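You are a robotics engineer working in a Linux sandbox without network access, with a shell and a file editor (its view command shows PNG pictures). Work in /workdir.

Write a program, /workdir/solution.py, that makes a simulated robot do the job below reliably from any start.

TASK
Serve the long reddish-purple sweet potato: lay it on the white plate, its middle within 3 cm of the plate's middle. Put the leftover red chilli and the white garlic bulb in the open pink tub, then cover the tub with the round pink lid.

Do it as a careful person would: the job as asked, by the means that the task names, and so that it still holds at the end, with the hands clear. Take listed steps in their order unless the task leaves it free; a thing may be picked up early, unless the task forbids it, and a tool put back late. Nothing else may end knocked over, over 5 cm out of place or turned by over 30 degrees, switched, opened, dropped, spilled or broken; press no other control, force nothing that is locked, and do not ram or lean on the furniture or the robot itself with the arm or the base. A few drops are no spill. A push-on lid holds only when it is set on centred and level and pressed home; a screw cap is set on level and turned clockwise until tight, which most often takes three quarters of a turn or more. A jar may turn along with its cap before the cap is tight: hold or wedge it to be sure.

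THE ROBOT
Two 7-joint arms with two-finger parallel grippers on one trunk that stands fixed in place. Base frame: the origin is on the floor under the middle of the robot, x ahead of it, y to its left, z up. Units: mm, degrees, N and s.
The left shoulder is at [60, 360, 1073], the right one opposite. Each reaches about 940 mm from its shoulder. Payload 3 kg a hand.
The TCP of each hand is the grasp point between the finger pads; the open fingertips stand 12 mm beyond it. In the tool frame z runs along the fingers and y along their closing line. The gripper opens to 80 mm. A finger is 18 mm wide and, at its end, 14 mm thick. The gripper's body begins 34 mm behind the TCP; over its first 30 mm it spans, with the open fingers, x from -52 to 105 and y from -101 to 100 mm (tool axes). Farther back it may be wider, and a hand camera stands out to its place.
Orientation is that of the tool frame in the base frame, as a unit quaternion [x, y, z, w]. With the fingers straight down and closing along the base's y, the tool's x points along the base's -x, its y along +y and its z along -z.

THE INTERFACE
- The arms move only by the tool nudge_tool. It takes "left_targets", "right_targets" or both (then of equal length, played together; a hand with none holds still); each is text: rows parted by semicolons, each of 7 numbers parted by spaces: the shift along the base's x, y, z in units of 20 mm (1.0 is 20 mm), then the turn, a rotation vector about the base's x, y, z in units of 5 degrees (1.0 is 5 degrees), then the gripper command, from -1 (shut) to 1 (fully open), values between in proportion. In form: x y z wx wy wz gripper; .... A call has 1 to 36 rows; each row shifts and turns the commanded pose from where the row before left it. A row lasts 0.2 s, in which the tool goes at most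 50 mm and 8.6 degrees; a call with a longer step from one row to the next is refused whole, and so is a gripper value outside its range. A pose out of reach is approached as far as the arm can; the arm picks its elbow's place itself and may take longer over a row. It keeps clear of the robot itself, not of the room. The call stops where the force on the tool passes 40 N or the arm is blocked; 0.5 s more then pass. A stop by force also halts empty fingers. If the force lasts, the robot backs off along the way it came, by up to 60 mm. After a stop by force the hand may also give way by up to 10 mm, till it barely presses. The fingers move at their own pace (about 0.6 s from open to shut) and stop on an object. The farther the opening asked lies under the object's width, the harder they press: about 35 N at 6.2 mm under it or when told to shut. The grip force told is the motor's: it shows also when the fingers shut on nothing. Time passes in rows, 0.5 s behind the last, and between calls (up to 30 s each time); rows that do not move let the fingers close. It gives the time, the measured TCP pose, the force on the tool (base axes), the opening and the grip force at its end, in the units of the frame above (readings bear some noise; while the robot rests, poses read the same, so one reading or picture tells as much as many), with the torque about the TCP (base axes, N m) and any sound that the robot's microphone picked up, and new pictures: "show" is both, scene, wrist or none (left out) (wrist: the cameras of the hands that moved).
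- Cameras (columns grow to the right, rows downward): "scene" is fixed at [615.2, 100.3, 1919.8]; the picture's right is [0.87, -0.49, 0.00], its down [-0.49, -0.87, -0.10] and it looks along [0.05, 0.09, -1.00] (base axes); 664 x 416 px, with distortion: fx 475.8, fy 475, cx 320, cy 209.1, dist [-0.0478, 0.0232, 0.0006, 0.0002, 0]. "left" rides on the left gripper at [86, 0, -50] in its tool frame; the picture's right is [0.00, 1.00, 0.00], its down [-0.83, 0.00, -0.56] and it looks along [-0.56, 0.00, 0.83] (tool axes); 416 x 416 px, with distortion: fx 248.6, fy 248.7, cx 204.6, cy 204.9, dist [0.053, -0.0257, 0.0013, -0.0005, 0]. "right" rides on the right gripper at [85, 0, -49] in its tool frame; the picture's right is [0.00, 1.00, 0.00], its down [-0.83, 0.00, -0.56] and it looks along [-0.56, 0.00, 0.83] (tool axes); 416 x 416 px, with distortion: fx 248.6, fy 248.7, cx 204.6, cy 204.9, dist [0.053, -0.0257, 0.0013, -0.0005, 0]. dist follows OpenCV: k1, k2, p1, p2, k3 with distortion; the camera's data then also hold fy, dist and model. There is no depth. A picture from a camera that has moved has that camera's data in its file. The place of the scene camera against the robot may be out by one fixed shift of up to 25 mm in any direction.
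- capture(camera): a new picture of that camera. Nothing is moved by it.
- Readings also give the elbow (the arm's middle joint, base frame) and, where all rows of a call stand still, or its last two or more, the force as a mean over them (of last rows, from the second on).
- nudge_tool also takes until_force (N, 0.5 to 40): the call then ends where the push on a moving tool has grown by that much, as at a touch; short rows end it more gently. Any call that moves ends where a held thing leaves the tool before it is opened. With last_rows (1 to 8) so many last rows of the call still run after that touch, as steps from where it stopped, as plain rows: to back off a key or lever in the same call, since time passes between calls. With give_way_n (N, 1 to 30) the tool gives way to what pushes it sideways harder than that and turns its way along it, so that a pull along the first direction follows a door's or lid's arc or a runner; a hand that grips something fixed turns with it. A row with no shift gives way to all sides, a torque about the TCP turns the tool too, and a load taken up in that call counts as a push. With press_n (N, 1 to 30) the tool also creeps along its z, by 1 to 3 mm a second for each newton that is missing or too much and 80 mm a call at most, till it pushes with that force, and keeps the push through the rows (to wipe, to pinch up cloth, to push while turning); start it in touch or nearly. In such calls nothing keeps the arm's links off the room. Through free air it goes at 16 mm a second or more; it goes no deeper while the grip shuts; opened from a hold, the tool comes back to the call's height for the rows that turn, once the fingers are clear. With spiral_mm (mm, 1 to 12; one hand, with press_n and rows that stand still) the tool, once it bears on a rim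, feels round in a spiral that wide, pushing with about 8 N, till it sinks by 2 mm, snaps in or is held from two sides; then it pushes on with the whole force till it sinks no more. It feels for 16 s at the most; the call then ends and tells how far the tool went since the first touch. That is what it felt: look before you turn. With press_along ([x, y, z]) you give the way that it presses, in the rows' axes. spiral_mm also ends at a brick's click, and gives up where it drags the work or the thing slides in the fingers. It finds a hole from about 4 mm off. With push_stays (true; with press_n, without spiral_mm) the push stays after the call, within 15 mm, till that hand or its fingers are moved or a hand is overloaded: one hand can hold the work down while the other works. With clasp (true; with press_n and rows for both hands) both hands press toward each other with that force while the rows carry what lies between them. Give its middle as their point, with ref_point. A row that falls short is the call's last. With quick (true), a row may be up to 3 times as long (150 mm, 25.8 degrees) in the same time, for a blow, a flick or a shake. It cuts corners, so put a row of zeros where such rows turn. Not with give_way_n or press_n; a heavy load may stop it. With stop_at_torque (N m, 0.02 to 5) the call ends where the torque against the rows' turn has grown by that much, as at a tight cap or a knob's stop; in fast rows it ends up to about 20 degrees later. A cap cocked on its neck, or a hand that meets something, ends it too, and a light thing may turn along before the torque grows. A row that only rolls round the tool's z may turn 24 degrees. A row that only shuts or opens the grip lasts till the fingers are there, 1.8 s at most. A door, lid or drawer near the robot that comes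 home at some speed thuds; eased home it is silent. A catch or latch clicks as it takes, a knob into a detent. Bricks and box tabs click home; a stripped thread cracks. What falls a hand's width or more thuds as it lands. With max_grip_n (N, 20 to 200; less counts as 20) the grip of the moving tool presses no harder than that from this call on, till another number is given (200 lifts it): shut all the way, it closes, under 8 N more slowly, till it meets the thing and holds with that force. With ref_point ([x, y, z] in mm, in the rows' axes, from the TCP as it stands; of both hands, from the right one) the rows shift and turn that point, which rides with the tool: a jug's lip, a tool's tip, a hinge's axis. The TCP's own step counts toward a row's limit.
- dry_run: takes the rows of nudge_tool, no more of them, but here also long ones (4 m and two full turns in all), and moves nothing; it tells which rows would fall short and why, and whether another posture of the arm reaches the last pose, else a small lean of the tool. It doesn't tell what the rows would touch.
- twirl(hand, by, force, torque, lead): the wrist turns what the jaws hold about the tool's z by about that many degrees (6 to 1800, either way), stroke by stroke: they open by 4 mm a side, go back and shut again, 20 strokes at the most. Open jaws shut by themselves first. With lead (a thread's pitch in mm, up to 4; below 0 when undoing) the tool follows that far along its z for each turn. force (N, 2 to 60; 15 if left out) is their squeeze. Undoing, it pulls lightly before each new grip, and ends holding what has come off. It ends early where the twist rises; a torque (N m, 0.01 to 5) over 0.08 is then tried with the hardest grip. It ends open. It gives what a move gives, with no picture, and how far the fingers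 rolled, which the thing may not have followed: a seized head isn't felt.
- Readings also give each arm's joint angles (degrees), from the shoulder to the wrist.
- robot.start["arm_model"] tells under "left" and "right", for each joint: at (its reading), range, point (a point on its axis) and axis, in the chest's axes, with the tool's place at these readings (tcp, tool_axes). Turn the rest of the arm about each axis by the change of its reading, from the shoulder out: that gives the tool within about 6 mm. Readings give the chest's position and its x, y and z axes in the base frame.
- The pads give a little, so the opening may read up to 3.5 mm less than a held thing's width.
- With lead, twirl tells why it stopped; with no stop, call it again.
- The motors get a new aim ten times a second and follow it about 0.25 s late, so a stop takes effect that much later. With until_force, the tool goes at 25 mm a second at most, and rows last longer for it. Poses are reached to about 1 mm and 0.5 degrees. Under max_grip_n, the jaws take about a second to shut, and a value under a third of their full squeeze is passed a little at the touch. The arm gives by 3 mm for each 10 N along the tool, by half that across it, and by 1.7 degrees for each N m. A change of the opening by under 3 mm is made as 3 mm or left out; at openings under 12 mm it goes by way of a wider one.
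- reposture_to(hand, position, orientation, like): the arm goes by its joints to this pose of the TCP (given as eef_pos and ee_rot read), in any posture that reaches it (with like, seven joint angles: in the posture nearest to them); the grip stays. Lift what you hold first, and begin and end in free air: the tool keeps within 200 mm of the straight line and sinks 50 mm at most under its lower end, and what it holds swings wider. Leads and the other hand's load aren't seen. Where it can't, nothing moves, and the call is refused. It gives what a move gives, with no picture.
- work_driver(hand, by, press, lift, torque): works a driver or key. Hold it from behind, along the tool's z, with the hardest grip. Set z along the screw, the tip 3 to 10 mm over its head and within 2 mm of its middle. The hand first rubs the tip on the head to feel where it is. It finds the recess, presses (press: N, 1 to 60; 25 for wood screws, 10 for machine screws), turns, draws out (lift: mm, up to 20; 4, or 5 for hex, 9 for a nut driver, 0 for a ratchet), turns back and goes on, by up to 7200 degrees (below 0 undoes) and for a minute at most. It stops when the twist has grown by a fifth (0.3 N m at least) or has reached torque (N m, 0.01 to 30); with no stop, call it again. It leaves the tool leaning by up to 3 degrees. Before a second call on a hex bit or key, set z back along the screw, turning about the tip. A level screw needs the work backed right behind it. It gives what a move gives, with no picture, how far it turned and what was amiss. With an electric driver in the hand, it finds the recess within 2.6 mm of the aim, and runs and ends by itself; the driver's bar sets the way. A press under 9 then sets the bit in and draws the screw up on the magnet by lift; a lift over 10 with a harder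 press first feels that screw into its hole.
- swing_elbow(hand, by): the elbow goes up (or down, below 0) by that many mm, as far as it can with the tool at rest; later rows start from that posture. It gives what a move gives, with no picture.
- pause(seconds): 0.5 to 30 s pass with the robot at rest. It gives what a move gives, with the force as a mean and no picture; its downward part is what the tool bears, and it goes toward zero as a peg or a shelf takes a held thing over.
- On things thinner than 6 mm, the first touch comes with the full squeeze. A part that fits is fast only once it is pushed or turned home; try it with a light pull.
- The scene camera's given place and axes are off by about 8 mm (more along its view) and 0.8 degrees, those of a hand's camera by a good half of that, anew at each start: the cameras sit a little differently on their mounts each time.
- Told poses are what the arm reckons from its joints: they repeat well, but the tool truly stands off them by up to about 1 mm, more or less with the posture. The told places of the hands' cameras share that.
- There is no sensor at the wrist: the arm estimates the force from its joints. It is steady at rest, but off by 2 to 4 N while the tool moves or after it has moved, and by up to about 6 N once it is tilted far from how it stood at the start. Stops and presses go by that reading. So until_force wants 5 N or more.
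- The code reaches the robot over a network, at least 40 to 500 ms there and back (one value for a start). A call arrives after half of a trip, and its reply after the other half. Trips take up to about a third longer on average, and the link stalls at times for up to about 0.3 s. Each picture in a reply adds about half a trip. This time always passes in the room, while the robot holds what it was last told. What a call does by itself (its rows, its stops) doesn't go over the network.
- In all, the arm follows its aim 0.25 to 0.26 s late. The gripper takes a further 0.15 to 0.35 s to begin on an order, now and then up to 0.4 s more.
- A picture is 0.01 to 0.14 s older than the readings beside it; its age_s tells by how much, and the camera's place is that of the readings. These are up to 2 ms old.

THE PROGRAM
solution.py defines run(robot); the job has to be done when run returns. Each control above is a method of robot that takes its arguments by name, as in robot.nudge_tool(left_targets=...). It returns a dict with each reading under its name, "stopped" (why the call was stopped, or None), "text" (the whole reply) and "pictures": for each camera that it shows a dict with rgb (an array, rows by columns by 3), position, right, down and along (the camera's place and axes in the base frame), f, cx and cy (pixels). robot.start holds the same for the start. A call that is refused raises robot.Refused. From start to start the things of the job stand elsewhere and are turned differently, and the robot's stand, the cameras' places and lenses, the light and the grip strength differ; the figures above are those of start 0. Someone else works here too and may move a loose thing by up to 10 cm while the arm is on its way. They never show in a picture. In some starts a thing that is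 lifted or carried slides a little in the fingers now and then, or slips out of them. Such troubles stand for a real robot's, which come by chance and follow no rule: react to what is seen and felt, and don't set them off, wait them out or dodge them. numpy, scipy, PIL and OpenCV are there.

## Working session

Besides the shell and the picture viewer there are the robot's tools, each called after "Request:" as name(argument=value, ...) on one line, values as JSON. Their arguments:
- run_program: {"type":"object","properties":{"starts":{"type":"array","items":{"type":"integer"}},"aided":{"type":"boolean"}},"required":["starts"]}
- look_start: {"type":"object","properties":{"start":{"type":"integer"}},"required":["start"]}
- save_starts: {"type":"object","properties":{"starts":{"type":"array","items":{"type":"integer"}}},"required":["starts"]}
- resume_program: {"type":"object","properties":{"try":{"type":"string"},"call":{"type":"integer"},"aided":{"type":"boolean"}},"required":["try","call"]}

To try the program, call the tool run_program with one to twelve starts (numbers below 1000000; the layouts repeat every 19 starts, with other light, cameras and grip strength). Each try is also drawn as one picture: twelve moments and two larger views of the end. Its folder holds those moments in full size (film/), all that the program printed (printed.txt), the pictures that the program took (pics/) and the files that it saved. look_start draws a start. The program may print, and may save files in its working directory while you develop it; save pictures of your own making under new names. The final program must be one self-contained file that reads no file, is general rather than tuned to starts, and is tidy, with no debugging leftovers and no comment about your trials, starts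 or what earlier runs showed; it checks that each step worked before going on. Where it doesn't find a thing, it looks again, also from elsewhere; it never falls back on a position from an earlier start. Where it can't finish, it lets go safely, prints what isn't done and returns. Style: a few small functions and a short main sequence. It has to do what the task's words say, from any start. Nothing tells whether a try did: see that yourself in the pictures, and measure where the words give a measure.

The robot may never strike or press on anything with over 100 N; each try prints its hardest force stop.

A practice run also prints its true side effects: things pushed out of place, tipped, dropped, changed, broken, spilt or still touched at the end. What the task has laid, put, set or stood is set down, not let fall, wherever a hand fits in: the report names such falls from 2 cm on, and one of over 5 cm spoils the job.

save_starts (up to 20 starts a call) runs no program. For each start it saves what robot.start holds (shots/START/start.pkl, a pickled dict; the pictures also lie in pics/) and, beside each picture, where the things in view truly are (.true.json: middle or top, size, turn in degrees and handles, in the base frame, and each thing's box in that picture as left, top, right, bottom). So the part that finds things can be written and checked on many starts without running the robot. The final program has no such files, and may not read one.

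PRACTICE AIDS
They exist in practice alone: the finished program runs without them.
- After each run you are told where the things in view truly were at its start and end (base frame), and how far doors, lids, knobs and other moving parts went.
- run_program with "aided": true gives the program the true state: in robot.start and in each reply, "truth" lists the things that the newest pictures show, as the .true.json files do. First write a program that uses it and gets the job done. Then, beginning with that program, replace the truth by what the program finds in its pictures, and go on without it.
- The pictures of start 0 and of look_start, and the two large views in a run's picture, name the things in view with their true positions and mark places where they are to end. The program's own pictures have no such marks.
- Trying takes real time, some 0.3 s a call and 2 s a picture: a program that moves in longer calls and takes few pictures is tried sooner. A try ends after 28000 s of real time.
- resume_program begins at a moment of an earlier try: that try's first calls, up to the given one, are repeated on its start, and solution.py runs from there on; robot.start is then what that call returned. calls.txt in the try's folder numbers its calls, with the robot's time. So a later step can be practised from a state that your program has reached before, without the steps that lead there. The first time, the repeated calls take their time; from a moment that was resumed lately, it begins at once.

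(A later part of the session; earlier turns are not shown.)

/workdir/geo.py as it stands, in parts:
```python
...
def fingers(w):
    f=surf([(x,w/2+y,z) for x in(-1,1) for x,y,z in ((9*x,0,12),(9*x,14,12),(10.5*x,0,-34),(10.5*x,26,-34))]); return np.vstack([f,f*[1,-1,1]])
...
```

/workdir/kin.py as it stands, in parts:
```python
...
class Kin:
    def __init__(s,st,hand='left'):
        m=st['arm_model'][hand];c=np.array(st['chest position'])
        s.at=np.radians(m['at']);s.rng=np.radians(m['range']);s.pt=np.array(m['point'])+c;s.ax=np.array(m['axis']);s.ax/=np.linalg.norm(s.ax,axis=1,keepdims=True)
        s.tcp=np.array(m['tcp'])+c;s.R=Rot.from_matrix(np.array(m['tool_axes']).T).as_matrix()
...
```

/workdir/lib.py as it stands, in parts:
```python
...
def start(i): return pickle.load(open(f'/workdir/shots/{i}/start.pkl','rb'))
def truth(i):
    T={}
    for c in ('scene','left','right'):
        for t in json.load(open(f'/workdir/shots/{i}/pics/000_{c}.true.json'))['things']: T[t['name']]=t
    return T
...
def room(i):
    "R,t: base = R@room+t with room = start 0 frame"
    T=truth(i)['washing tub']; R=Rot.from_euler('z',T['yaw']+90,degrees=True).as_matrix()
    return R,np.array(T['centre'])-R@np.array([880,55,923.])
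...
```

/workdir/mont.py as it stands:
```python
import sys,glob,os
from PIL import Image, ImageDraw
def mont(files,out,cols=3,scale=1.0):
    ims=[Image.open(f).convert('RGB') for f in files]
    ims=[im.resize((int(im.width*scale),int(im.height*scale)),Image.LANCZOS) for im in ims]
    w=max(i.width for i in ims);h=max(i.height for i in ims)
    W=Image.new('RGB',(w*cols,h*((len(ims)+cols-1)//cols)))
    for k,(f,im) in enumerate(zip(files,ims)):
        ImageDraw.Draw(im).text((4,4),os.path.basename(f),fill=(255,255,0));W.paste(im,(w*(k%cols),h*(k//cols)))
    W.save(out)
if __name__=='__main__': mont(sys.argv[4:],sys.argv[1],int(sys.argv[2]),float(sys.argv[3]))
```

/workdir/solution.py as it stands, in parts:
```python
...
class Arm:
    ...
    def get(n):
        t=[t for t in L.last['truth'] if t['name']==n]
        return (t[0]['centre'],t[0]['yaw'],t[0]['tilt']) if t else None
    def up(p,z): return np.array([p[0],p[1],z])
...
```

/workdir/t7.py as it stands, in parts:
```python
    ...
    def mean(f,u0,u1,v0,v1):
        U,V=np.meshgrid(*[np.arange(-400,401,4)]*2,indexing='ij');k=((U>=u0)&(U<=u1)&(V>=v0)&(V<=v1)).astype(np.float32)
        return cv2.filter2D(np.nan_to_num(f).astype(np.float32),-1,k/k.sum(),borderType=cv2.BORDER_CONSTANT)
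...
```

View /workdir/start0/pics/000_scene.png

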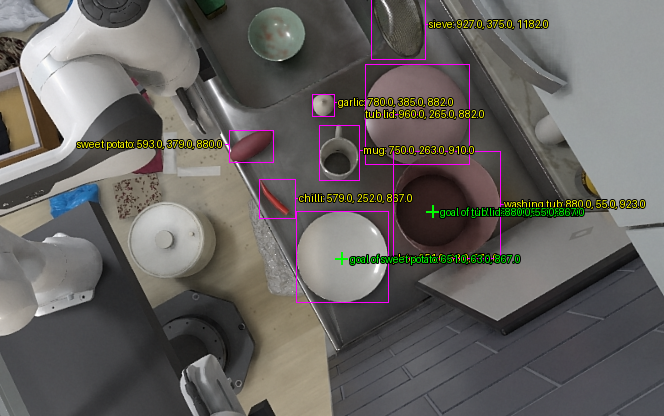

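```bash
cd /workdir; ls runs/007_start2/pics runs/006_start4/pics| head -80; cat runs/007_start2/printed.txt | cut -c1-260 | tail -30
```

```text
runs/006_start4/pics:
000_left.json
000_left.png
000_right.json
000_right.png
000_scene.json
000_scene.png
007_left.json
007_left.png
012_left.json
012_left.png
013_left.json
013_left.png
021_left.json
021_left.png
025_left.json
025_left.png
026_left.json
026_left.png

runs/007_start2/pics:
000_left.json
000_left.png
000_right.json
000_right.png
000_scene.json
000_scene.png
003_left.json
003_left.png
003_scene.json
003_scene.png
011_left.json
011_left.png
012_left.json
012_left.png
013_left.json
013_left.png
013_scene.json
013_scene.png
014_left.json
014_left.png
015_left.json
015_left.png
016_left.json
016_left.png
018_left.json
018_left.png
018_scene.json
018_scene.png
019_left.json
019_left.png
021_left.json
021_left.png
021_scene.json
021_scene.png
at [ 249.4 -249.5 1250.2] err [-0.6  0.5  0.2] 0.2 F [0.9, 0.5, -1.0] q [33.9, -59.7, -1.9, 138.8, -1.5, 100.8, 32.7] el [-129.9, -490.8, 1303.9] op 79.9
grip 44.0 0.0 [-0.5, 0.3, 0.4]
at [ 720.8  280.4 1149.9] err [ 0.8  0.4 -0.1] 0.1 F [-1.9, 0.3, 0.2] q [19.5, 3.0, -12.7, 116.8, -0.1, 24.3, -178.9] el [157.1, 345.1, 1384.0] op 44.0
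30 left hand would fall short: row 2 (row 2: the arm is stretched; short by 11.0 mm and 0.0 degrees; no clear posture reaches the last pose from here)
32 every row is in reach
33 every row is in reach
34 every row is in reach
35 every row is in reach
36 every row is in reach
38 every row is in reach
at [ 897.8  271.2 1024.1] err [-0.4  0.  -0.3] 0.2 F [0.3, 0.4, -0.4] q [12.7, 42.5, -8.7, 76.4, 10.3, 25.8, -185.5] el [330.1, 312.1, 1251.1] op 44.0
at [929.6 268.  946.1] err [ 0.6 -0.3  1.2] 0.4 F [-0.6, 1.8, 1.6] q [10.2, 56.1, -6.2, 64.0, 9.7, 24.2, -184.9] el [365.0, 314.1, 1181.1] op 44.0
at [958.6 264.9 903.3] err [ 0.4 -0.3 -1.1] 0.2 F [-2.2, 1.0, -1.6] q [8.9, 71.5, -6.2, 41.9, 8.1, 31.0, -182.8] el [383.0, 318.9, 1096.0] op 44.0
KEY ([995.0, 317.0, 882.0], -90.0, 0) ([750.0, 263.0, 910.0], 60.0, 0)
grip 0.0 33.1 [-1.4, 0.8, 1.2]
KEY ([995.0, 317.0, 882.0], -90.0, 0)
at [932.8 277.4 929.2] err [-0.4  0.2 -0.2] 0.0 F [-0.3, 0.0, -1.2] q [10.1, 58.2, -7.1, 62.8, 11.6, 23.4, -186.9] el [369.1, 314.9, 1169.9] op 0.0
KEY ([995.0, 317.0, 882.0], -90.0, 0)
at [ 878.1  265.8 1053.6] err [-0.1  0.6 -0.8] 0.2 F [-0.2, 1.7, -1.3] q [14.4, 36.6, -9.7, 82.0, 9.7, 25.9, -184.9] el [308.8, 309.9, 1277.9] op 0.0
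KEY ([995.0, 317.0, 882.0], -90.0, 0) ([927.0, 375.0, 1182.0], -90.0, 8)
at [ 877.2   58.9 1056.1] err [-1.1  0.3  1.7] 0.4 F [-1.6, 0.1, -1.0] q [23.4, 47.8, -5.0, 62.2, 5.4, 34.1, -182.6] el [328.0, 252.0, 1225.0] op 0.0
KEY ([995.0, 317.0, 882.0], -90.0, 0)
at [ 878.8   58.1 1004.8] err [ 0.5 -0.5  0.4] 0.3 F [-3.1, 0.0, 0.7] q [22.8, 50.8, -4.0, 64.4, 5.1, 28.7, -182.2] el [336.1, 250.0, 1209.1] op 0.0
KEY ([995.0, 317.0, 882.0], -90.0, 0)
grip 44.0 0.0 [-3.2, 0.4, 0.3]
at [ 601.1  299.  1149.6] err [ 1.1 -1.  -0.4] 0.1 F [-1.3, 0.8, 0.0] q [24.9, -9.1, -17.2, 119.5, -4.6, 59.4, -140.3] el [96.1, 369.9, 1396.9] op 44.0
KEY ([995.0, 317.0, 882.0], -90.0, 0)
```

```bash
cd /workdir; python3 - <<'E'
from lib import *
for i in range(19):
    T=truth(i);R,t=room(i)
    print(i,*[f"{k[:6]} {(R.T@(np.array(v['centre'])-t))[:2].round().astype(int)} y{round(v['yaw']-np.degrees(np.arctan2(R[1,0],R[0,0])))}" for k,v in sorted(T.items()) if k not in('sieve',)])
print(json.dumps(truth(0),indent=0)[:1500].replace('\n',' '))
st=start(0);print(st.keys());print(st['arm_model']['left'])
E
```

```text
0 chilli [579 252] y104 garlic [780 385] y17 mug [750 263] y60 plate [651  63] y-97 sweet  [593 379] y1 tub li [960 265] y-90 washin [880  55] y-90
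1 chilli [589 257] y63 garlic [783 396] y-133 plate [660  80] y-90 sweet  [636 387] y1 tub li [960 265] y-90 washin [880  55] y-90
2 chilli [593 244] y5 garlic [825 403] y1 plate [660  80] y-90 sweet  [685 401] y1 tub li [960 265] y-90 washin [880  55] y-90
3 chilli [610 280] y104 garlic [825 403] y1 mug [750 263] y60 plate [639  69] y96 sweet  [642 400] y1 tub li [960 265] y-90 washin [880  55] y-90
4 chilli [602 288] y-90 garlic [824 403] y1 mug [750 263] y60 plate [660  80] y-90 sweet  [685 374] y1 tub li [960 265] y-90 washin [880  55] y-90
5 chilli [623 319] y-44 garlic [824 403] y1 plate [660  80] y-90 sweet  [667 403] y1 tub li [960 265] y-90 washin [880  55] y-90
6 chilli [582 338] y-177 garlic [793 377] y-177 mug [750 263] y60 plate [660  80] y-90 sweet  [652 397] y1 tub li [960 265] y-90 washin [880  55] y-90
7 chilli [621 251] y-99 garlic [824 403] y1 mug [750 263] y60 plate [660  80] y-90 sweet  [704 386] y1 tub li [960 265] y-90 washin [880  55] y-90Traceback (most recent call last):
  File "<stdin>", line 4, in <module>
KeyError: 'yaw'
```

```bash
cd /workdir; python3 - <<'E'
from lib import *
for i in range(8,19):
    T=truth(i);R,t=room(i)
    print(i,*[f"{k[:6]} {(R.T@(np.array(v['centre'])-t))[:2].round().astype(int)} y{round(v.get('yaw',0)-np.degrees(np.arctan2(R[1,0],R[0,0])))}" for k,v in sorted(T.items()) if k in('chilli','garlic','plate','sweet potato') and 'centre' in v])
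print(json.dumps(truth(0))[:2500])
st=start(0);print(st.keys());print(st['arm_model']['left'])
for i in range(0,39): print(i,start(i)['left_eef_pos'],start(i)['right_eef_pos'],start(i)['chest position'],np.round(start(i)['left_ee_rot'],2), np.round(start(i)['right_ee_rot'],2))
E
python3 mont.py v/m.png 4 0.8 runs/007_start2/pics/0{03,11,12,13,15,16,18,21}_left.png
```

```text
8 chilli [627 308] y-72 garlic [824 404] y1 plate [660  80] y-90 sweet  [701 399] y1
9 chilli [583 314] y127 garlic [780 383] y-163 plate [660  80] y-90 sweet  [667 402] y1
10 chilli [602 288] y-90 garlic [824 403] y1 plate [660  80] y-90 sweet  [689 395] y1
11 chilli [621 250] y39 garlic [755 395] y-22 plate [660  80] y-90 sweet  [652 382] y1
12 chilli [617 312] y36 garlic [770 394] y89 plate [660  80] y-90 sweet  [587 393] y1
13 chilli [632 260] y-71 garlic [773 382] y137 plate [660  80] y-90 sweet  [625 384] y1
14 chilli [622 309] y87 garlic [825 403] y1 plate [660  80] y-90 sweet  [713 397] y1
15 chilli [599 334] y6 garlic [825 403] y1 plate [660  80] y-90 sweet  [667 402] y1
16 chilli [640 267] y116 garlic [825 403] y1 plate [660  80] y-90 sweet  [703 385] y1
17 chilli [598 226] y23 garlic [766 372] y-176 plate [660  80] y-90 sweet  [637 374] y1
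18 chilli [610 294] y78 garlic [824 403] y1 plate [660  80] y-90 sweet  [684 389] y1
{"sweet potato": {"name": "sweet potato", "centre": [593.0, 379.0, 880.0], "size": [115.0, 46.0, 42.0], "yaw": 1.0, "tilt": 10, "foot_top_z": [849.0, 911.0], "box": [403, 174, 418, 221]}, "plate": {"name": "plate", "centre": [651.0, 63.0, 871.0], "size": [200.0, 190.0, 21.0], "yaw": -97.0, "tilt": 0, "foot_top_z": [860.0, 881.0], "box": [215, 178, 307, 252]}, "chilli": {"name": "chilli", "centre": [579.0, 252.0, 867.0], "size": [105.0, 18.0, 15.0], "yaw": 104.0, "tilt": 0, "foot_top_z": [860.0, 875.0], "box": [322, 181, 383, 198]}, "washing tub": {"name": "washing tub", "centre": [880.0, 55.0, 923.0], "size": [216.0, 205.0, 126.0], "yaw": -90.0, "tilt": 0, "foot_top_z": [860.0, 986.0], "box": [209, 259, 302, 348]}, "garlic": {"name": "garlic", "centre": [780.0, 385.0, 882.0], "size": [52.0, 50.0, 46.0], "yaw": 17.0, "tilt": 14, "foot_top_z": [851.0, 912.0], "box": [374, 251, 398, 270]}, "tub lid": {"name": "tub lid", "centre": [960.0, 265.0, 882.0], "size": [240.0, 240.0, 44.0], "yaw": -90.0, "tilt": 0, "foot_top_z": [860.0, 904.0], "handles": [[960.0, 265.0, 900.0]], "box": [285, 271, 362, 325]}, "sieve": {"name": "sieve", "centre": [927.0, 375.0, 1182.0], "size": [151.0, 31.0, 171.0], "yaw": -90.0, "tilt": 8, "foot_top_z": [1095.0, 1269.0]}, "mug": {"name": "mug", "centre": [750.0, 263.0, 910.0], "size": [119.0, 80.0, 100.0], "yaw": 60.0, "tilt": 0, "foot_top_z": [860.0, 960.0], "handles": [[777.0, 309.0, 917.0]], "box": [316, 233, 372, 288]}}
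dict_keys(['stopped', 'text', 'time', 'left_eef_pos', 'left_ee_rot', 'left_contact_force', 'left_ft_torque', 'left_opening', 'left_grasp_force', 'left_joint angles', 'left_elbow', 'right_eef_pos', 'right_ee_rot', 'right_contact_force', 'right_ft_torque', 'right_opening', 'right_grasp_force', 'right_joint angles', 'right_elbow', 'chest position', 'chest axes', 'pictures', 'arm_model'])
{'at': [-5.48, -12.7, -0.32, 113.31, -0.07, 79.37, -5.81], 'range': [[-164.0, 164.0], [-99.0, 99.0], [-164.0, 164.0], [6.0, 174.0], [-164.0, 164.0], [-33.0, 179.0], [-209.0, 119.0]], 'point': [[60.0, 360.0, 0.0], [60.0, 360.0, 0.0], [-9.1, 353.4, 308.3], [70.9, 361.5, 326.4], [461.5, 401.2, 336.8], [461.5, 401.2, 336.8], [549.1, 410.0, 229.8]], 'axis': [[0.0, 0.0, -1.0], [-0.0955, 0.9954, 0.0], [0.2188, 0.021, -0.9755], [-0.101, 0.9949, -0.0012], [-0.9779, -0.099, 0.1841], [-0.1008, 0.9949, 0.0], [-0.0003, 0.0, 1.0]], 'slides': [False, False, False, False, False, False, False], 'tcp': [549.2, 410.0, 129.8], 'tool_axes': [[-1.0, 0.0004, -0.0003], [0.0004, 1.0, 0.0], [0.0003, 0.0, -1.0]]}
0 [549.2, 410.0, 1202.8] [406.9, -55.7, 1257.8] [-0.1, -0.0, 1072.8] [0. 1. 0. 0.] [0. 1. 0. 0.]
1 [478.3, 418.6, 1260.3] [402.9, -77.1, 1197.3] [-0.0, -0.1, 1072.9] [ 0.  1.  0. -0.] [0. 1. 0. 0.]
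2 [437.9, 365.7, 1262.6] [409.5, -30.7, 1299.8] [-0.1, 0.1, 1073.0] [-0.  1. -0. -0.] [0. 1. 0. 0.]
3 [467.1, 327.3, 1207.8] [408.6, -41.0, 1248.8] [0.0, -0.0, 1072.9] [-0.  1.  0.  0.] [0. 1. 0. 0.]
4 [400.6, 384.8, 1228.7] [332.3, -50.2, 1237.9] [-0.1, -0.1, 1072.8] [-0.  1.  0.  0.] [0. 1. 0. 0.]
5 [411.0, 405.1, 1225.3] [404.9, -65.3, 1227.7] [-0.1, 0.1, 1073.1] [0. 1. 0. 0.] [ 0.  1.  0. -0.]
6 [384.5, 374.4, 1259.2] [334.7, 32.7, 1198.1] [0.0, 0.0, 1073.0] [-0.  1. -0. -0.] [-0.  1.  0. -0.]
7 [542.9, 383.4, 1254.8] [484.7, -21.2, 1244.0] [-0.1, 0.1, 1073.0] [0. 1. 0. 0.] [0. 1. 0. 0.]
8 [393.1, 464.2, 1213.0] [481.8, 56.0, 1290.2] [0.1, 0.0, 1073.1] [-0.  1.  0.  0.] [0. 1. 0. 0.]
9 [442.2, 354.2, 1268.6] [405.3, -65.8, 1235.7] [-0.0, -0.1, 1073.1] [0. 1. 0. 0.] [0. 1. 0. 0.]
10 [478.1, 409.8, 1271.4] [535.8, -7.9, 1224.0] [0.1, 0.0, 1073.0] [0. 1. 0. 0.] [ 0.  1.  0. -0.]
11 [351.2, 417.0, 1253.5] [336.2, 0.5, 1304.2] [0.0, 0.0, 1072.9] [ 0.  1.  0. -0.] [0. 1. 0. 0.]
12 [68.6, 779.7, 1256.3] [483.1, 45.0, 1260.0] [0.0, -0.0, 1072.9] [0. 1. 0. 0.] [-0.  1.  0.  0.]
13 [454.0, 355.8, 1279.6] [406.1, -56.9, 1250.6] [0.2, 0.1, 1073.2] [0. 1. 0. 0.] [0. 1. 0. 0.]
14 [379.2, 439.9, 1296.7] [335.4, -15.5, 1212.7] [0.1, -0.0, 1072.9] [-0.  1.  0. -0.] [0. 1. 0. 0.]
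15 [69.4, 779.6, 1264.5] [482.2, 55.3, 1276.3] [-0.1, -0.1, 1073.2] [ 0.  1. -0.  0.] [0. 1. 0. 0.]
16 [441.2, 361.4, 1237.1] [334.0, -37.0, 1219.7] [0.0, 0.1, 1073.0] [0. 1. 0. 0.] [ 0.  1. -0.  0.]
17 [532.9, 443.3, 1258.1] [409.8, -21.2, 1267.1] [-0.1, -0.1, 1072.9] [0. 1. 0. 0.] [0. 1. 0. 0.]
18 [495.3, 427.4, 1205.3] [400.3, -90.8, 1251.5] [0.0, -0.0, 1073.1] [0. 1. 0. 0.] [0. 1. 0. 0.]
19 [436.2, 323.4, 1297.5] [408.7, -42.9, 1244.3] [0.0, -0.1, 1073.0] [ 0.  1. -0.  0.] [0. 1. 0. 0.]
20 [487.8, 407.5, 1263.0] [400.7, -91.1, 1217.2] [0.0, -0.0, 1073.1] [0. 1. 0. 0.] [-0.  1. -0.  0.]
21 [460.4, 423.3, 1230.2] [404.7, -66.9, 1202.0] [-0.1, 0.0, 1072.9] [0. 1. 0. 0.] [0. 1. 0. 0.]
22 [484.4, 403.2, 1259.1] [401.3, -86.4, 1232.6] [-0.1, -0.0, 1073.1] [0. 1. 0. 0.] [0. 1. 0. 0.]
23 [483.7, 368.3, 1212.3] [333.1, -41.6, 1266.5] [0.1, 0.0, 1073.0] [0. 1. 0. 0.] [-0.  1.  0.  0.]
24 [507.0, 446.0, 1237.2] [403.2, -77.4, 1223.7] [-0.0, -0.0, 1073.0] [0. 1. 0. 0.] [ 0.  1.  0. -0.]
25 [425.2, 452.7, 1213.7] [336.1, 1.0, 1272.0] [0.1, -0.0, 1073.1] [0. 1. 0. 0.] [0. 1. 0. 0.]
26 [451.8, 411.5, 1237.3] [409.5, -27.8, 1246.1] [0.1, -0.2, 1073.1] [0. 1. 0. 0.] [0. 1. 0. 0.]
27 [365.6, 415.4, 1226.1] [525.3, 66.7, 1196.9] [0.2, 0.2, 1073.2] [0. 1. 0. 0.] [0. 1. 0. 0.]
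28 [472.7, 351.6, 1284.9] [484.8, -26.6, 1296.8] [-0.1, 0.1, 1073.1] [-0.  1.  0.  0.] [ 0.  1. -0.  0.]
29 [535.6, 440.7, 1240.9] [544.6, 4.6, 1242.6] [-0.1, 0.1, 1073.0] [0. 1. 0. 0.] [0. 1. 0. 0.]
30 [348.5, 402.3, 1211.4] [335.5, -18.3, 1205.9] [-0.0, 0.1, 1073.2] [0. 1. 0. 0.] [0. 1. 0. 0.]
31 [68.7, 779.9, 1289.2] [482.1, 53.5, 1254.0] [0.1, 0.1, 1073.0] [0. 1. 0. 0.] [0. 1. 0. 0.]
32 [416.7, 303.2, 1257.0] [485.0, -14.2, 1224.6] [0.0, 0.0, 1073.1] [ 0.  1.  0. -0.] [0. 1. 0. 0.]
33 [351.1, 398.2, 1238.6] [333.5, 40.0, 1198.1] [0.1, 0.0, 1073.1] [-0.  1.  0.  0.] [0. 1. 0. 0.]
34 [383.6, 452.8, 1289.6] [402.6, 79.9, 1259.5] [-0.1, 0.2, 1073.0] [-0.  1.  0.  0.] [0. 1. 0. 0.]
35 [439.5, 325.2, 1298.7] [332.2, -51.6, 1270.6] [0.0, 0.0, 1073.2] [ 0.  1. -0.  0.] [0. 1. 0. 0.]
36 [492.3, 374.8, 1263.4] [400.7, -91.2, 1237.7] [0.1, 0.0, 1072.8] [ 0.  1.  0. -0.] [0. 1. 0. 0.]
37 [407.8, 378.5, 1245.0] [404.2, -72.9, 1221.5] [-0.1, -0.3, 1073.0] [0. 1. 0. 0.] [0. 1. 0. 0.]
38 [502.0, 388.7, 1265.0] [405.4, -63.5, 1211.2] [0.0, 0.1, 1073.0] [0. 1. 0. 0.] [0. 1. 0. 0.]
```

View /workdir/v/m.png

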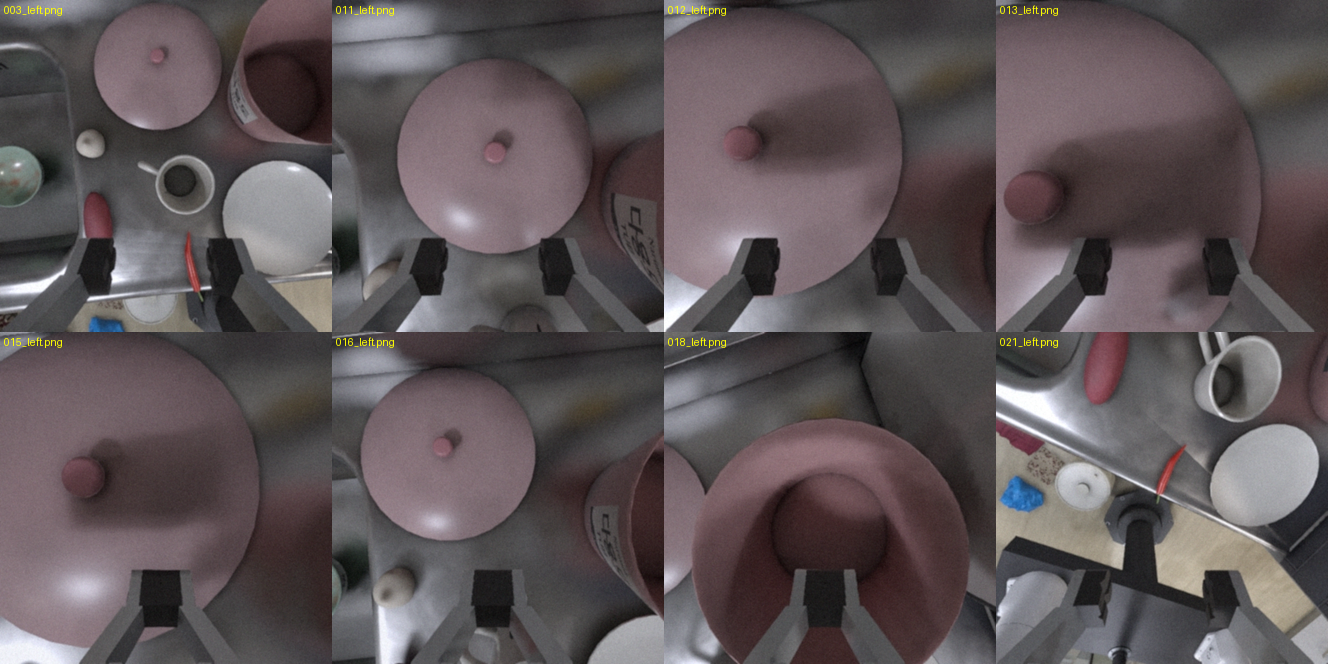

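```bash
mkdir -p /workdir/src && cd /workdir/src && cat > a_head.py <<'E'
"""Serve the sweet potato on the plate, put the chilli and the garlic in the tub, and cover it.

The left arm does the work. Lengths are in mm and angles in degrees. Places are given in the
counter's frame: its origin is the top's front corner by the wall, x runs into the counter,
y along its front edge and z up. A pose is [x, y, z, lean x, lean y, spin]: the TCP, how far the
fingers lean from straight down toward x and y, and how far the hand is turned about them.
"""
from collections import namedtuple

import cv2
import numpy as np
from numpy.linalg import norm
from scipy.optimize import differential_evolution, least_squares
from scipy.spatial.transform import Rotation

DOWN = Rotation.from_quat([0, 1, 0, 0])
UP = np.array([0, 0, 1, 0, 0, 0])
REACH = 714                                    # shoulder to wrist, arm nearly straight
CAMERA, CAMERA_AXIS = np.array([86, 0, -50]), np.array([-0.56, 0, 0.83])

COUNTER_HEIGHT, COUNTER_DEPTH, SINK_EDGE = 860, 600, 545
FURNITURE = np.array([                         # boxes to keep out of: low corner, high corner
    [[-15, -400, -99], [900, 0, 900]],         # side wall
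    [[212, 0, 0], [900, 40, 110]],             # leaning chopping board, foot
    [[212, 0, 0], [900, 31, 470]],             # leaning chopping board, upper part
    [[355, 400, 230], [420, 560, 420]],        # hanging sieve
    [[330, 0, 405], [900, 1200, 900]],         # rack
    [[170, 0, 680], [900, 1200, 900]]], np.float32)     # wall cupboard

# Each thing as upright solids in a row: (place along the thing, foot radius, top radius, height).
SOLIDS = {
    "potato": [(-35, 21, 21, 42), (0, 23, 23, 42), (35, 21, 21, 42)],
    "chilli": [(along, 10, 10, 15) for along in (-43, -22, 0, 22, 43)],
    "garlic": [(0, 25, 25, 46)],
    "plate": [(0, 100, 100, 21)],
    "tub": [(0, 84, 108, 126)],
    "lid": [(0, 120, 120, 14), (0, 80, 80, 25), (0, 12, 12, 44)],
    "mug": [(0, 41, 41, 100), (52, 12, 12, 90), (68, 12, 12, 90)],
}
TUB_INSIDE, TUB_FLOOR, PLATE_FLOOR, LID_SEAT = (77.5, 100.5, 126), 4, 4, 120

# How to take hold: the TCP's height, the opening before and while holding, the squeeze, the
# wanted shift and pitch toward the camera's side, and the leeway in shift, roll and yaw.
Grip = namedtuple("Grip", "height opening holding force shift pitch leeway")
GRIPS = {
    "potato": Grip(20, 72, (30, 56), 20, 0, 0, (10, 10, 8)),
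    "chilli": Grip(0, 40, (5, 23), 20, 18, 20, (12, 3, 10)),
    "garlic": Grip(26, 72, (34, 57), 20, 0, 0, (0.5, 8, 999)),
    "lid": Grip(41, 48, (7, 27), 40, 0, 0, (1, 3, 999)),
}

Thing = namedtuple("Thing", "place yaw")       # middle of its foot; direction of its long axis


class Trouble(Exception):
    """A step did not go as it should."""


# ---------------------------------------------------------------- geometry

def turn(yaw):
    return Rotation.from_rotvec(np.multiply.outer(yaw, [0, 0, 1]), degrees=True)


def bearing(vector):
    return np.degrees(np.arctan2(vector[..., 1], vector[..., 0]))


def rotation(pose):
    """The tool's orientation in a pose, or in each of many."""
    lean = pose[..., [4, 3, 3]] * [1, -1, 0]
    return Rotation.from_rotvec(lean, degrees=True) * turn(pose[..., 5]) * DOWN


def pose_of(place, tool, spin_near):
    """The pose of a tool's place and orientation, with the spin that is nearest to spin_near."""
    along = tool.apply([0, 0, 1])
    lean = along[:2] * np.degrees(np.arccos(min(-along[2], 1))) / max(norm(along[:2]), 1e-9)
    spin = (rotation(np.r_[place, lean, 0]).inv() * tool).as_rotvec(degrees=True)[2]
    return np.r_[place, lean, spin_near + (180 - spin - spin_near) % 360 - 180]


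def backed_off(pose, distance):
    """The pose drawn back along the fingers."""
    shift = distance * rotation(pose).apply([0, 0, 1])
    return pose - np.concatenate([shift, 0 * shift], axis=-1)


def block(near, far, step):
    """Points on a tapered block between two rectangles (x0, x1, y0, y1, z), as balls of no size."""
    size = np.abs([far[1] - far[0], far[3] - far[2], far[4] - near[4]])
    grid = np.stack(np.meshgrid(*[np.linspace(0, 1, int(s / step) + 2) for s in size]), -1)
    u, v, w = grid[(grid % 1 == 0).any(-1)].T
    x0, x1, y0, y1, z = np.outer(near, 1 - w) + np.outer(far, w)
    return np.c_[x0 + u * (x1 - x0), y0 + v * (y1 - y0), z, 0 * z]


def hand_balls(opening, step):
    """The hand as balls (x, y, z, radius) in the tool frame."""
    finger = block((-9, 9, 0, 14, 12), (-10, 10, 0, 26, -34), step) + [0, opening / 2, 0, 0]
    return np.vstack([
        finger, finger * [1, -1, 1, 1],
        block((-16, 16, -93, 93, -34), (-16, 16, -100, 100, -42), step),
        block((-16, 16, -100, 100, -42), (-22, 22, -102, 100, -108), step),
        block((-52, -29, -16, 16, -46), (-52, -29, -16, 16, -80), step),
        [[89, 0, -63, 23], [62, 0, -77, 8], [45, 0, -85, 8], [0, 50, -130, 40]],
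        [[0, 0, z, 46] for z in (-120, -160, -205, -250)]])


def thing_balls(name, thing):
    """A thing as balls (x, y, z, radius) in the counter's frame."""
    balls = []
    for along, radius, _, height in SOLIDS[name]:
        spokes = np.arange(0, 360, 12) if radius > height else np.zeros(1)
        ring = turn(spokes).apply([radius - height / 2 if radius > height else 0, 0, height / 2])
        ring += thing.place + turn(thing.yaw).apply([along, 0, 0])
        balls.append(np.c_[ring, np.full(len(ring), height / 2)])
    return np.vstack(balls)


def placed(balls, poses):
    """The centres of balls that ride with the tool, for each pose: [axis, pose, ball]."""
    axes = rotation(poses).as_matrix().transpose(1, 0, 2).astype(np.float32)
    return axes @ balls[:, :3].T.astype(np.float32) + poses.T[:3, :, None].astype(np.float32)


def solid_gaps(points, place, foot, top, height):
    """How far points lie outside an upright solid's side, and how far above its top."""
    x, y, z = points - np.float32(place)[:, None, None]
    side = np.sqrt(x * x + y * y) - foot - (top - foot) / height * z.clip(0, height)
    return side, z - height


def cheapest(cost, bounds, rounds=40):
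    """The values within the bounds for which cost, given many rows of values, is least."""
    found = differential_evolution(lambda values: cost(values.T), bounds, maxiter=rounds, popsize=10,
                                   tol=0, seed=0, polish=False, vectorized=True, updating="deferred")
    return found.x, found.fun
E
cat > c_plan.py <<'E'


# ---------------------------------------------------------------- planning

class Planner:
    """Chooses poses and routes that are in reach and clear of the furniture and the things."""

    FORBIDDEN = 400                            # a cost above this means a collision or no reach

    def __init__(self, shoulder):
        self.shoulder = shoulder
        self.things = {}

    def ahead(self, place):
        return bearing(place[..., :3] - self.shoulder)

    def wrist(self, poses):
        """Middles of the wrist joint, its housing and the forearm's end: [axis, pose, part]."""
        along = rotation(poses).apply([0, 0, 1])
        flange = poses[:, :3] - 207 * along
        side = np.cross(self.shoulder - flange, along)
        side /= norm(side, axis=1, keepdims=True)
        joint = flange + 88 * np.cross(along, side)
        forearm = joint + 50 * side + 0.16 * (self.shoulder + [0, 0, 150] - joint)
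        return np.stack([joint, joint + 72 * side, forearm]).T.astype(np.float32)

    def gaps(self, points, without):
        """The distance from each point to the nearest piece of furniture or thing."""
        gaps = np.full(points.shape[1:], 999, np.float32)
        for low, high in FURNITURE[..., None, None]:
            gaps = np.minimum(gaps, np.maximum(low - points, points - high).max(0))
        for name, thing in self.things.items():
            for along, *size in SOLIDS[name] * (name not in without):
                place = thing.place + turn(thing.yaw).apply([along, 0, 0])
                gaps = np.minimum(gaps, np.maximum(*solid_gaps(points, place, *size)))
        return gaps

    def strain(self, poses, balls, without=(), margin=20):
        """The cost of each pose: mild within margin of something, steep if it cannot be taken."""
        shape, poses = poses.shape[:-1], poses.reshape(-1, 6)
        wrist = self.wrist(poses)
        points = np.concatenate([placed(balls, poses), wrist], axis=2)
        radii = np.r_[balls[:, 3], 57, 55, 55].astype(np.float32)
        gap = (self.gaps(points, without) - radii).min(1)
        stretch = norm(wrist[:, :, 0].T - self.shoulder, axis=1)
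        twist = poses[:, 5] - self.ahead(poses)
        faults = np.array([1 - gap, -(points[2] - radii).min(1) - 1, stretch - REACH, 255 - stretch,
                           twist - 70, -195 - twist])
        return (np.maximum(margin - gap, 0) ** 2 / 20 + 200 * faults.clip(0).sum(0)).reshape(shape)

    def best_pose(self, poses_of, cost, bounds, purpose, rounds=40):
        values, least = cheapest(lambda v: cost(poses_of(v), v), bounds, rounds)
        if least > self.FORBIDDEN:
            raise Trouble(f"no clear pose in reach to {purpose}")
        return poses_of(values[None])[0]

    def view(self, target, distance, twist):
        """A pose that shows the target from above, with the hand turned by about twist."""
        spin, hand = self.ahead(target) + twist, hand_balls(80, 30)

        def poses_of(v):
            camera = CAMERA + np.outer(v[:, 0], CAMERA_AXIS + [0.1, 0, 0.07])
            return np.c_[target - rotation(np.c_[v[:, :3], v[:, 1:]]).apply(camera), v[:, 1:]]

        def cost(poses, v):
            slant = np.degrees(np.arccos(-rotation(poses).apply(CAMERA_AXIS / norm(CAMERA_AXIS))[:, 2]))
            return ((slant / 8) ** 2 + ((v[:, 0] - distance) / 25) ** 2 + ((poses[:, 5] - spin) / 12) ** 2
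                    + self.sideways(poses) + self.strain(poses, hand, margin=45))

        bounds = [(distance - 90, distance + 60), (-45, 45), (-45, 45), (spin - 50, spin + 50)]
        return self.best_pose(poses_of, cost, bounds, "look", 20)

    def sideways(self, poses):
        """The cost of leaning across the arm, which swings the wrist and the elbow about."""
        return (turn(-self.ahead(poses)).apply(poses[:, 3:] * [1, 1, 0])[:, 1] / 12) ** 2

    def grasp(self, name, without):
        """A pose that takes a thing by its middle, and that can be approached along the fingers."""
        thing, grip = self.things[name], GRIPS[name]
        axis, hand = turn(thing.yaw).apply([1, 0, 0]), hand_balls(grip.opening, 18)
        tips = hand[hand[:, 2] == 12]

        def poses_of(v):
            poses = np.c_[0 * v[:, :3], v[:, 1:]]
            camera_side = rotation(poses).apply([1, 0, 0])
            way = np.outer(np.sign(camera_side @ axis), axis)
            poses[:, 2] = np.maximum(grip.height, 1.5 - placed(tips, poses)[2].min(1))
            poses[:, :3] += thing.place + way * v[:, :1]
            return poses

        def cost(poses, v):
            axes = np.degrees(np.arcsin(rotation(poses).as_matrix().clip(-1, 1)))
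            skew = np.degrees(np.arcsin((rotation(poses).apply([0, 1, 0]) @ axis).clip(-1, 1)))
            off = np.c_[v[:, 0] - grip.shift, axes[:, 2, 1], skew] / grip.leeway
            approach = np.stack([backed_off(poses, d) for d in (0, 35, APPROACH)])
            twist = poses[:, 5] - self.ahead(poses)
            return ((off ** 2).sum(1) + ((axes[:, 2, 0] + grip.pitch) / 15) ** 2 + ((twist + 120) / 120) ** 2
                    + self.sideways(poses) / 4 + self.strain(approach, hand, without).max(0))

        ahead, far = self.ahead(thing.place), 3 * grip.leeway[0]
        bounds = [(-far, far), (-45, 50), (-45, 45), (ahead - 195, ahead + 70)]
        return self.best_pose(poses_of, cost, bounds, f"take the {name}", 50)

    def set_down(self, load, target, without):
        """A pose that stands the held thing on the target as it stood before, turned as suits."""
        balls = np.vstack([hand_balls(load.opening + 20, 18), load.balls])

        def poses_of(v):
            lean = turn(v[:, 0]).apply(load.grasp[3:] * [1, 1, 0])[:, :2]
            return np.c_[target + turn(v[:, 0]).apply(load.grasp[:3] - load.place), lean, load.grasp[5] + v]

        def cost(poses, v):
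            way = np.stack([poses, poses + 30 * UP, backed_off(poses, APPROACH)])
            return (v[:, 0] / 60) ** 2 + self.sideways(poses) / 4 + self.strain(way, balls, without).max(0)

        return self.best_pose(poses_of, cost, [(-180, 180)], f"set the {load.name} down", 25)

    def into_tub(self, load):
        """The pose that brings the held thing lowest in the tub: one end of the hand dips in."""
        tub, hand = self.things["tub"].place, hand_balls(load.opening + RELEASE, 7)
        balls = np.vstack([hand[hand[:, 2] > -135], load.balls])
        leaving = load.balls + [0, 0, 22, 0]
        outline = hand_balls(load.opening + RELEASE, 30)

        def room(balls, poses):
            side, above = solid_gaps(placed(balls, poses), tub, *TUB_INSIDE)
            outside = np.hypot(np.minimum(side, 0), np.maximum(above, 0)) + np.minimum(above, 0).clip(-side.clip(0))
            return (outside - balls[:, 3]).min(1)

        def cost(poses, v):
            heights = placed(load.balls, poses)[2] - load.balls[:, 3] - tub[2] - TUB_FLOOR
            faults = np.array([2.5 - room(balls, poses), -room(leaving, poses), 3 - heights.min(1)])
            return (heights.min(1) + heights.mean(1) / 3 + 30 * faults.clip(0).sum(0) + self.sideways(poses) / 4
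                    + self.strain(np.stack([poses, poses + 110 * UP]), outline, ["tub", load.name]).max(0))

        ahead = self.ahead(tub)
        bounds = [(-30, 70), (-60, 50), (40, 100), (10, 45), (-40, 20), (ahead - 170, ahead - 70)]
        return self.best_pose(lambda v: v + np.r_[tub, 0, 0, 0], cost, bounds, "reach into the tub", 100)

    def hazard(self, poses):
        """The cost of carrying a thing high, or above a place from which it could not be fetched."""
        x, y, z = np.moveaxis(poses, -1, 0)[:3]
        beyond = np.maximum(50 - x, 0) + np.maximum(y - SINK_EDGE + 50, 0)
        if "mug" in self.things:
            beyond = beyond + np.maximum(75 - norm(poses[..., :2] - self.things["mug"].place[:2], axis=-1), 0)
        return beyond / 3 + z / 20

    def route(self, start, goal, opening, load=None):
        """Poses that lead from start to goal: straight if that is clear, else by two corners."""
        balls = np.vstack([hand_balls(opening, 30)] + ([load.balls] if load else []))
        without = [load.name] if load else []

        def corners(v):
            share = v.reshape(-1, 2, 4)
            via = start + share[..., :1] * (goal - start)
            via[..., :3] = share[..., 1:] + np.linspace(start, goal, 4)[1:3, :3]
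            return np.concatenate([np.tile(start, (len(v), 1, 1)), via, np.tile(goal, (len(v), 1, 1))], axis=1)

        def cost(v, samples=7):
            way = corners(v)
            poses = np.linspace(way[:, :-1], way[:, 1:], samples + 1)[1:]
            lengths = norm(np.diff(way, axis=1) * [1, 1, 1, 2, 2, 2], axis=2)
            strain = self.strain(poses, balls, without, margin=30)
            if load:
                strain += self.hazard(poses) + np.maximum(start[2] - poses[..., 2], 0) * (poses[..., 2] < goal[2])
            return ((strain.mean(0) + 10) * lengths).sum(1) / 300 + strain.max((0, 2)) / 4

        values = np.array([1 / 3, 0, 0, 0, 2 / 3, 0, 0, 0])
        direct = np.linspace(start, goal, 25)
        if load or self.strain(direct, balls, without, margin=30).max() > self.strain(direct[[0, -1]], balls, without, margin=30).max():
            values, _ = cheapest(cost, [(0, 1), (-150, 120), (-150, 150), (-60, 170)] * 2, 20)
        way = corners(values[None])[0]
        strain = self.strain(np.linspace(way[:-1], way[1:], 25), balls, without)
        if strain.max() > strain[0, 0] + self.FORBIDDEN:
            raise Trouble("no clear way for the hand")
        return way[1:]
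E
cat >> a_head.py <<'E'
E
sed -i 's/^Thing = namedtuple.*/APPROACH, RELEASE = 70, 12\n&\nLoad = namedtuple("Load", "name place grasp opening balls")/' a_head.py
cat > ../sim.py <<'E'
import sys,time
from lib import truth,room,start,np
exec(open('/workdir/src/a_head.py').read()+open('/workdir/src/c_plan.py').read())
NAMES={'sweet potato':'potato','chilli':'chilli','garlic':'garlic','plate':'plate','washing tub':'tub','tub lid':'lid','mug':'mug'}
ORG=np.array([543,-104,860.])
def world(i):
    R,t=room(i);h=np.degrees(np.arctan2(R[1,0],R[0,0]));P=Planner(R.T@(np.array([60,360,1073.])-t)-ORG)
    for j in (i%19,i%19+19):
      for k,v in truth(j).items():
        if k in NAMES and 'centre' in v:
            p=R.T@(np.array(v['centre'])-t)-ORG;p[2]=0;P.things[NAMES[k]]=Thing(p,v.get('yaw',0)-h)
    P.things['mug']=Thing(np.array([750,263,860])-ORG,60)
    return P
def mkload(P,name,g,w):
    b=thing_balls(name,P.things[name]);b[:,:3]=rotation(g).inv().apply(b[:,:3]-g[:3]);return Load(name,P.things[name].place,g,w,b)
def gap(P,poses,balls,wo):
    poses=poses.reshape(-1,6);pts=np.concatenate([placed(balls,poses),P.wrist(poses)],2);return (P.gaps(pts,wo)-np.r_[balls[:,3],57,55,55]).min()
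if __name__=='__main__':
  for i in map(int,sys.argv[1:]):
    P=world(i);print('START',i,P.shoulder)
    here=P.view(np.array([200,330,0.]),420,-180);print(' view',here)
    for name,w in (('potato',45),('chilli',15),('garlic',46),('lid',20)):
      try:
        t0=time.time();g=P.grasp(name,[name]);t1=time.time()
        op=GRIPS[name].opening
        print(' ',name,'grasp',g-np.r_[P.things[name].place,0,0,0],'gap %.0f'%gap(P,np.linspace(g,backed_off(g,70),8),hand_balls(op,6),[name]),'t %.1f'%(t1-t0))
        way=np.vstack([here,P.route(here,backed_off(g,70),op)]);t2=time.time()
        print('      to: gap %.0f'%gap(P,np.linspace(way[:-1],way[1:],30),hand_balls(op,8),[]),'t %.1f'%(t2-t1))
        L=mkload(P,name,g,w)
        if name=='potato': d=P.set_down(L,P.things['plate'].place+[0,0,4],['plate',name]);top=d+45*UP
        elif name=='lid': d=P.set_down(L,P.things['tub'].place+[0,0,120],['tub',name]);top=d+30*UP
        else:
            d=P.into_tub(L);top=d+110*UP
            print('      fall %.0f'%((placed(L.balls,d[None])[2]-L.balls[:,3]).min()-4),d-np.r_[P.things['tub'].place,0,0,0],'gap %.0f'%gap(P,np.array([d,top]),hand_balls(w,6),['tub',name]))
        t3=time.time()
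        way=np.vstack([g+20*UP,P.route(g+20*UP,top,w,L)]);t4=time.time()
        print('      carry: gap %.0f'%gap(P,np.linspace(way[:-1],way[1:],30),np.vstack([hand_balls(w,8),L.balls]),[name]),'t %.1f %.1f'%(t3-t2,t4-t3),*way.round().astype(int))
        if name=='potato': P.things[name]=Thing(P.things['plate'].place+[0,0,4],P.things[name].yaw+d[5]-g[5])
        elif name!='lid': del P.things[name]
        here=P.view(P.things['plate' if name=='potato' else 'tub'].place,340,-160)
      except Trouble as e: print('   !!',name,e)
E
cd /workdir; python3 sim.py 0 8
```

```text
START 0 [-483.  464.  213.]
 view [ 108.4  349.1  331.7   33.2   -6.7 -191.2]
  potato grasp [  -0.    -0.    20.     0.    -0.  -178.7] gap 23 t 0.3
      to: gap 36 t 0.0
      carry: gap 20 t 0.1 0.7 [  50  484   40    0    0 -179] [  54  421   83    0    0 -175] [  87  268   91    0    0 -170] [ 108  167   69    0    0 -159]
  chilli grasp [ -4.4  17.5  15.5   3.7 -14.6 -76.1] gap 41 t 0.2
      to: gap 45 t 0.0
      fall 24 [  35.9   40.3   87.5   43.9   17.3 -189.9] gap 32
      carry: gap 12 t 0.4 0.7 [ 31 373  35   4 -15 -76] [  82  341   98   22    0 -128] [ 317  225  229   42   16 -184] [ 373  199  197   44   17 -190]
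  garlic grasp [   0.     0.    26.    -3.6   -6.8 -132.6] gap 19 t 0.2
      to: gap 19 t 0.6
      fall 58 [  -4.3  -36.3   87.4   24.6  -21.  -189.4] gap 12
      carry: gap 12 t 0.4 0.6 [ 237  489   46   -4   -7 -133] [ 226  511  117   11  -14 -162] [ 251  369  181   24  -21 -189] [ 333  123  197   25  -21 -189]
  lid grasp [   0.     2.9   41.    35.4   -3.6 -180.3] gap -3 t 0.2
      to: gap 2 t 0.0
   !! lid no clear way for the hand
START 8 [-196.2  316.   213. ]
 view [ 107.3  325.2  333.3   33.7    0.8 -180. ]
  potato grasp [-3.8 -0.1 20.   5.9 -1.9 -3.4] gap 19 t 0.2
      to: gap 29 t 0.7
      carry: gap 18 t 0.0 0.6 [154 503  40   6  -2  -3] [108 455  76   0  -2 -76] [100 345 150  -2  -3 -99] [ 120  187   69   -6   -3 -139]
  chilli grasp [ -6.6  20.2  17.2   3.  -28.4 -80.8] gap 49 t 0.2
      to: gap 43 t 0.7
      fall 18 [  35.2  -21.3   79.7   31.    -3.5 -146.9] gap 17
      carry: gap 6 t 0.4 0.6 [ 77 432  37   3 -28 -81] [127 354 139   3 -28 -81] [ 266  197  230   25   -9 -132] [ 372  138  190   31   -4 -147]
  garlic grasp [  -0.    -0.    26.     3.1    0.9 -156. ] gap 19 t 0.2
      to: gap 19 t 0.6
      fall 47 [  41.5  -21.6   77.    32.    -4.5 -141.4] gap 14
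      carry: gap 14 t 0.4 0.6 [ 282  507   46    3    1 -156] [ 256  485  139   25   -3 -145] [ 272  324  171   28   -4 -143] [ 379  137  187   32   -4 -141]
  lid grasp [   0.    -0.    41.    10.7   13.6 -127.4] gap 13 t 0.2
      to: gap 7 t 0.6
   !! lid no clear way for the hand
```

```bash
cd /workdir; python3 - <<'E'
s=open('src/c_plan.py').read()
s=s.replace("outside = np.hypot(np.minimum(side, 0), np.maximum(above, 0)) + np.minimum(above, 0).clip(-side.clip(0))\n            return (outside - balls[:, 3]).min(1)",
"free = np.where(above > 0, np.hypot(np.minimum(side, 0), above), np.maximum(-side, above))\n            return (free - balls[:, 3]).min(1)")
s=s.replace("57, 55, 55","53, 53, 50")
s=s.replace("""            raise Trouble("no clear way for the hand")""","""            print(way.round(),strain.max(0),strain[0,0]) #DBG
            raise Trouble("no clear way for the hand")""")
open('src/c_plan.py','w').write(s)
s=open('sim.py').read().replace("57,55,55","53,53,50");open('sim.py','w').write(s)
E
python3 sim.py 0 8
```

```text
START 0 [-483.  464.  213.]
 view [ 108.4  349.1  331.7   33.2   -6.7 -191.2]
  potato grasp [  -0.    -0.    20.     0.    -0.  -178.7] gap 23 t 0.3
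      to: gap 36 t 0.0
      carry: gap 20 t 0.1 0.8 [  50  484   40    0    0 -179] [  54  421   83    0    0 -175] [  87  268   91    0    0 -170] [ 108  167   69    0    0 -159]
  chilli grasp [ -4.4  17.5  15.5   3.7 -14.6 -76.1] gap 41 t 0.2
      to: gap 45 t 0.0
      fall 24 [  34.    40.9   86.5   43.2   17.9 -189.8] gap 32
      carry: gap 12 t 0.4 0.7 [ 31 373  35   4 -15 -76] [ 129  299  136   27    5 -144] [ 307  234  230   41   16 -184] [ 371  200  196   43   18 -190]
  garlic grasp [   0.     0.    26.    -3.6   -6.8 -132.6] gap 19 t 0.2
      to: gap 19 t 0.6
      fall 58 [  -4.3  -36.3   87.4   24.6  -21.  -189.4] gap 12
      carry: gap 12 t 0.4 0.6 [ 237  489   46   -4   -7 -133] [ 226  511  117   11  -14 -162] [ 251  369  181   24  -21 -189] [ 333  123  197   25  -21 -189]
  lid grasp [   0.     0.2   41.    36.    -3.8 -186. ] gap -2 t 0.2
      to: gap 4 t 0.6
[[ 417.  369.   61.   36.   -4. -186.]
 [ 245.  399.  246.   35.  -10. -196.]
 [ 321.  241.  195.   35.   -8. -192.]
 [ 337.  159.  191.   34.  -11. -198.]] [2289.     4.1    6.5] 1459.2154388427734
   !! lid no clear way for the hand
START 8 [-196.2  316.   213. ]
 view [ 107.3  325.2  333.3   33.7    0.8 -180. ]
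  potato grasp [-3.8 -0.1 20.   5.9 -1.9 -3.4] gap 19 t 0.2
      to: gap 29 t 0.7
      carry: gap 18 t 0.0 0.7 [154 503  40   6  -2  -3] [108 455  76   0  -2 -76] [100 345 150  -2  -3 -99] [ 120  187   69   -6   -3 -139]
  chilli grasp [ -6.6  20.2  17.2   3.  -28.4 -80.8] gap 49 t 0.2
      to: gap 43 t 0.7
      fall 18 [  37.8  -17.2   80.6   32.1   -0.2 -142.8] gap 18
      carry: gap 6 t 0.4 0.7 [ 77 432  37   3 -28 -81] [127 368 167   3 -28 -82] [ 285  180  199   16  -16 -109] [ 375  142  191   32    0 -143]
  garlic grasp [  -0.    -0.    26.     3.1    0.9 -156. ] gap 19 t 0.2
      to: gap 20 t 0.7
      fall 47 [  36.2  -28.4   76.7   30.4   -6.4 -144. ] gap 14
      carry: gap 14 t 0.4 0.6 [ 282  507   46    3    1 -156] [ 249  476  132   26   -5 -146] [ 276  287  181   27   -5 -146] [ 373  131  187   30   -6 -144]
  lid grasp [   0.     0.1   41.    12.8   11.7 -136.7] gap 13 t 0.2
      to: gap 8 t 0.7
[[ 417.  369.   61.   13.   12. -137.]
 [ 339.  372.  177.   17.    0. -178.]
 [ 231.  341.  240.   17.    1. -174.]
 [ 337.  159.  191.   17.   -0. -180.]] [3140.9   15.2    7.2] 5.974171161651611
   !! lid no clear way for the hand
```

```bash
cd /workdir; cat > t8.py <<'E'
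from sim import *
P=world(0)
def detail(P,pose,balls,wo):
    poses=pose[None];w=P.wrist(poses);pts=np.concatenate([placed(balls,poses),w],2);g=(P.gaps(pts,wo)-np.r_[balls[:,3],53,53,50])[0];k=g.argmin()
    print('gap',g.min(),'at',pts[:,0,k],k-len(balls),'stretch',norm(w[:,0,0]-P.shoulder))
g=P.grasp('lid',['lid']);L=mkload(P,'lid',g,20);detail(P,g,hand_balls(48,18),['lid']);detail(P,g+20*UP,np.vstack([hand_balls(20,30),L.balls]),['lid'])
tub=P.things['tub'].place
for xy,o in (((46,-5,55),(-20,30,-90)),((35,-36,63),(-30,33,-105)),((30,-43,71),(-30,45,-135))):
    pose=np.r_[tub+xy,o[1]*np.cos(np.radians(o[0])),o[1]*np.sin(np.radians(o[0])),o[0]+o[2]]
    h=hand_balls(58,7);detail(P,pose,h,['tub'])
    side,above=solid_gaps(placed(h,pose[None]),tub,*TUB_INSIDE)
    free = (np.where(above > 0, np.hypot(np.minimum(side, 0), above), np.maximum(-side, above))-h[:,3])[0]
    for k in np.argsort(free)[[0,5,20]]: print('   ',free[k],h[k])
E
python3 t8.py
```

```text
gap 3.091705322265625 at [224.8 389.5 156.1] 0 stretch 713.9993278294932
gap -6.1254425048828125 at [323.1 379.2 190.1] -64 stretch 712.6841552599434
gap 51.53657531738281 at [259.1 178.9  69.5] -1263 stretch 740.4529991471053
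    -26.43377113342285 [ 89.   0. -63.  23.]
    -3.2653865814208984 [  15.3 -101.8 -101.4   -0. ]
    0.014551162719726562 [  -3.1 -101.8 -101.4   -0. ]
gap 26.13188934326172 at [394.8  66.1 134.8] -1300 stretch 735.2545888391841
    -3.1131591796875 [ -22. -102. -108.   -0.]
    -1.5161895751953125 [ 9. 43. 12.  0.]
    2.0287647247314453 [   3.1 -102.  -108.    -0. ]
gap 7.8140411376953125 at [336.6  38.8 142.7] -1284 stretch 712.9673344923581
    -4.071128845214844 [ -22. -102. -108.   -0.]
    -0.6358137130737305 [ 3. 43. 12.  0.]
    2.082721710205078 [  22. -102. -108.   -0.]
```

```bash
cd /workdir; python3 mont.py v/m.png 3 1.0 shots/{0,7,10,17,29,12}/pics/000_left.png
```

```text
(no output)
```

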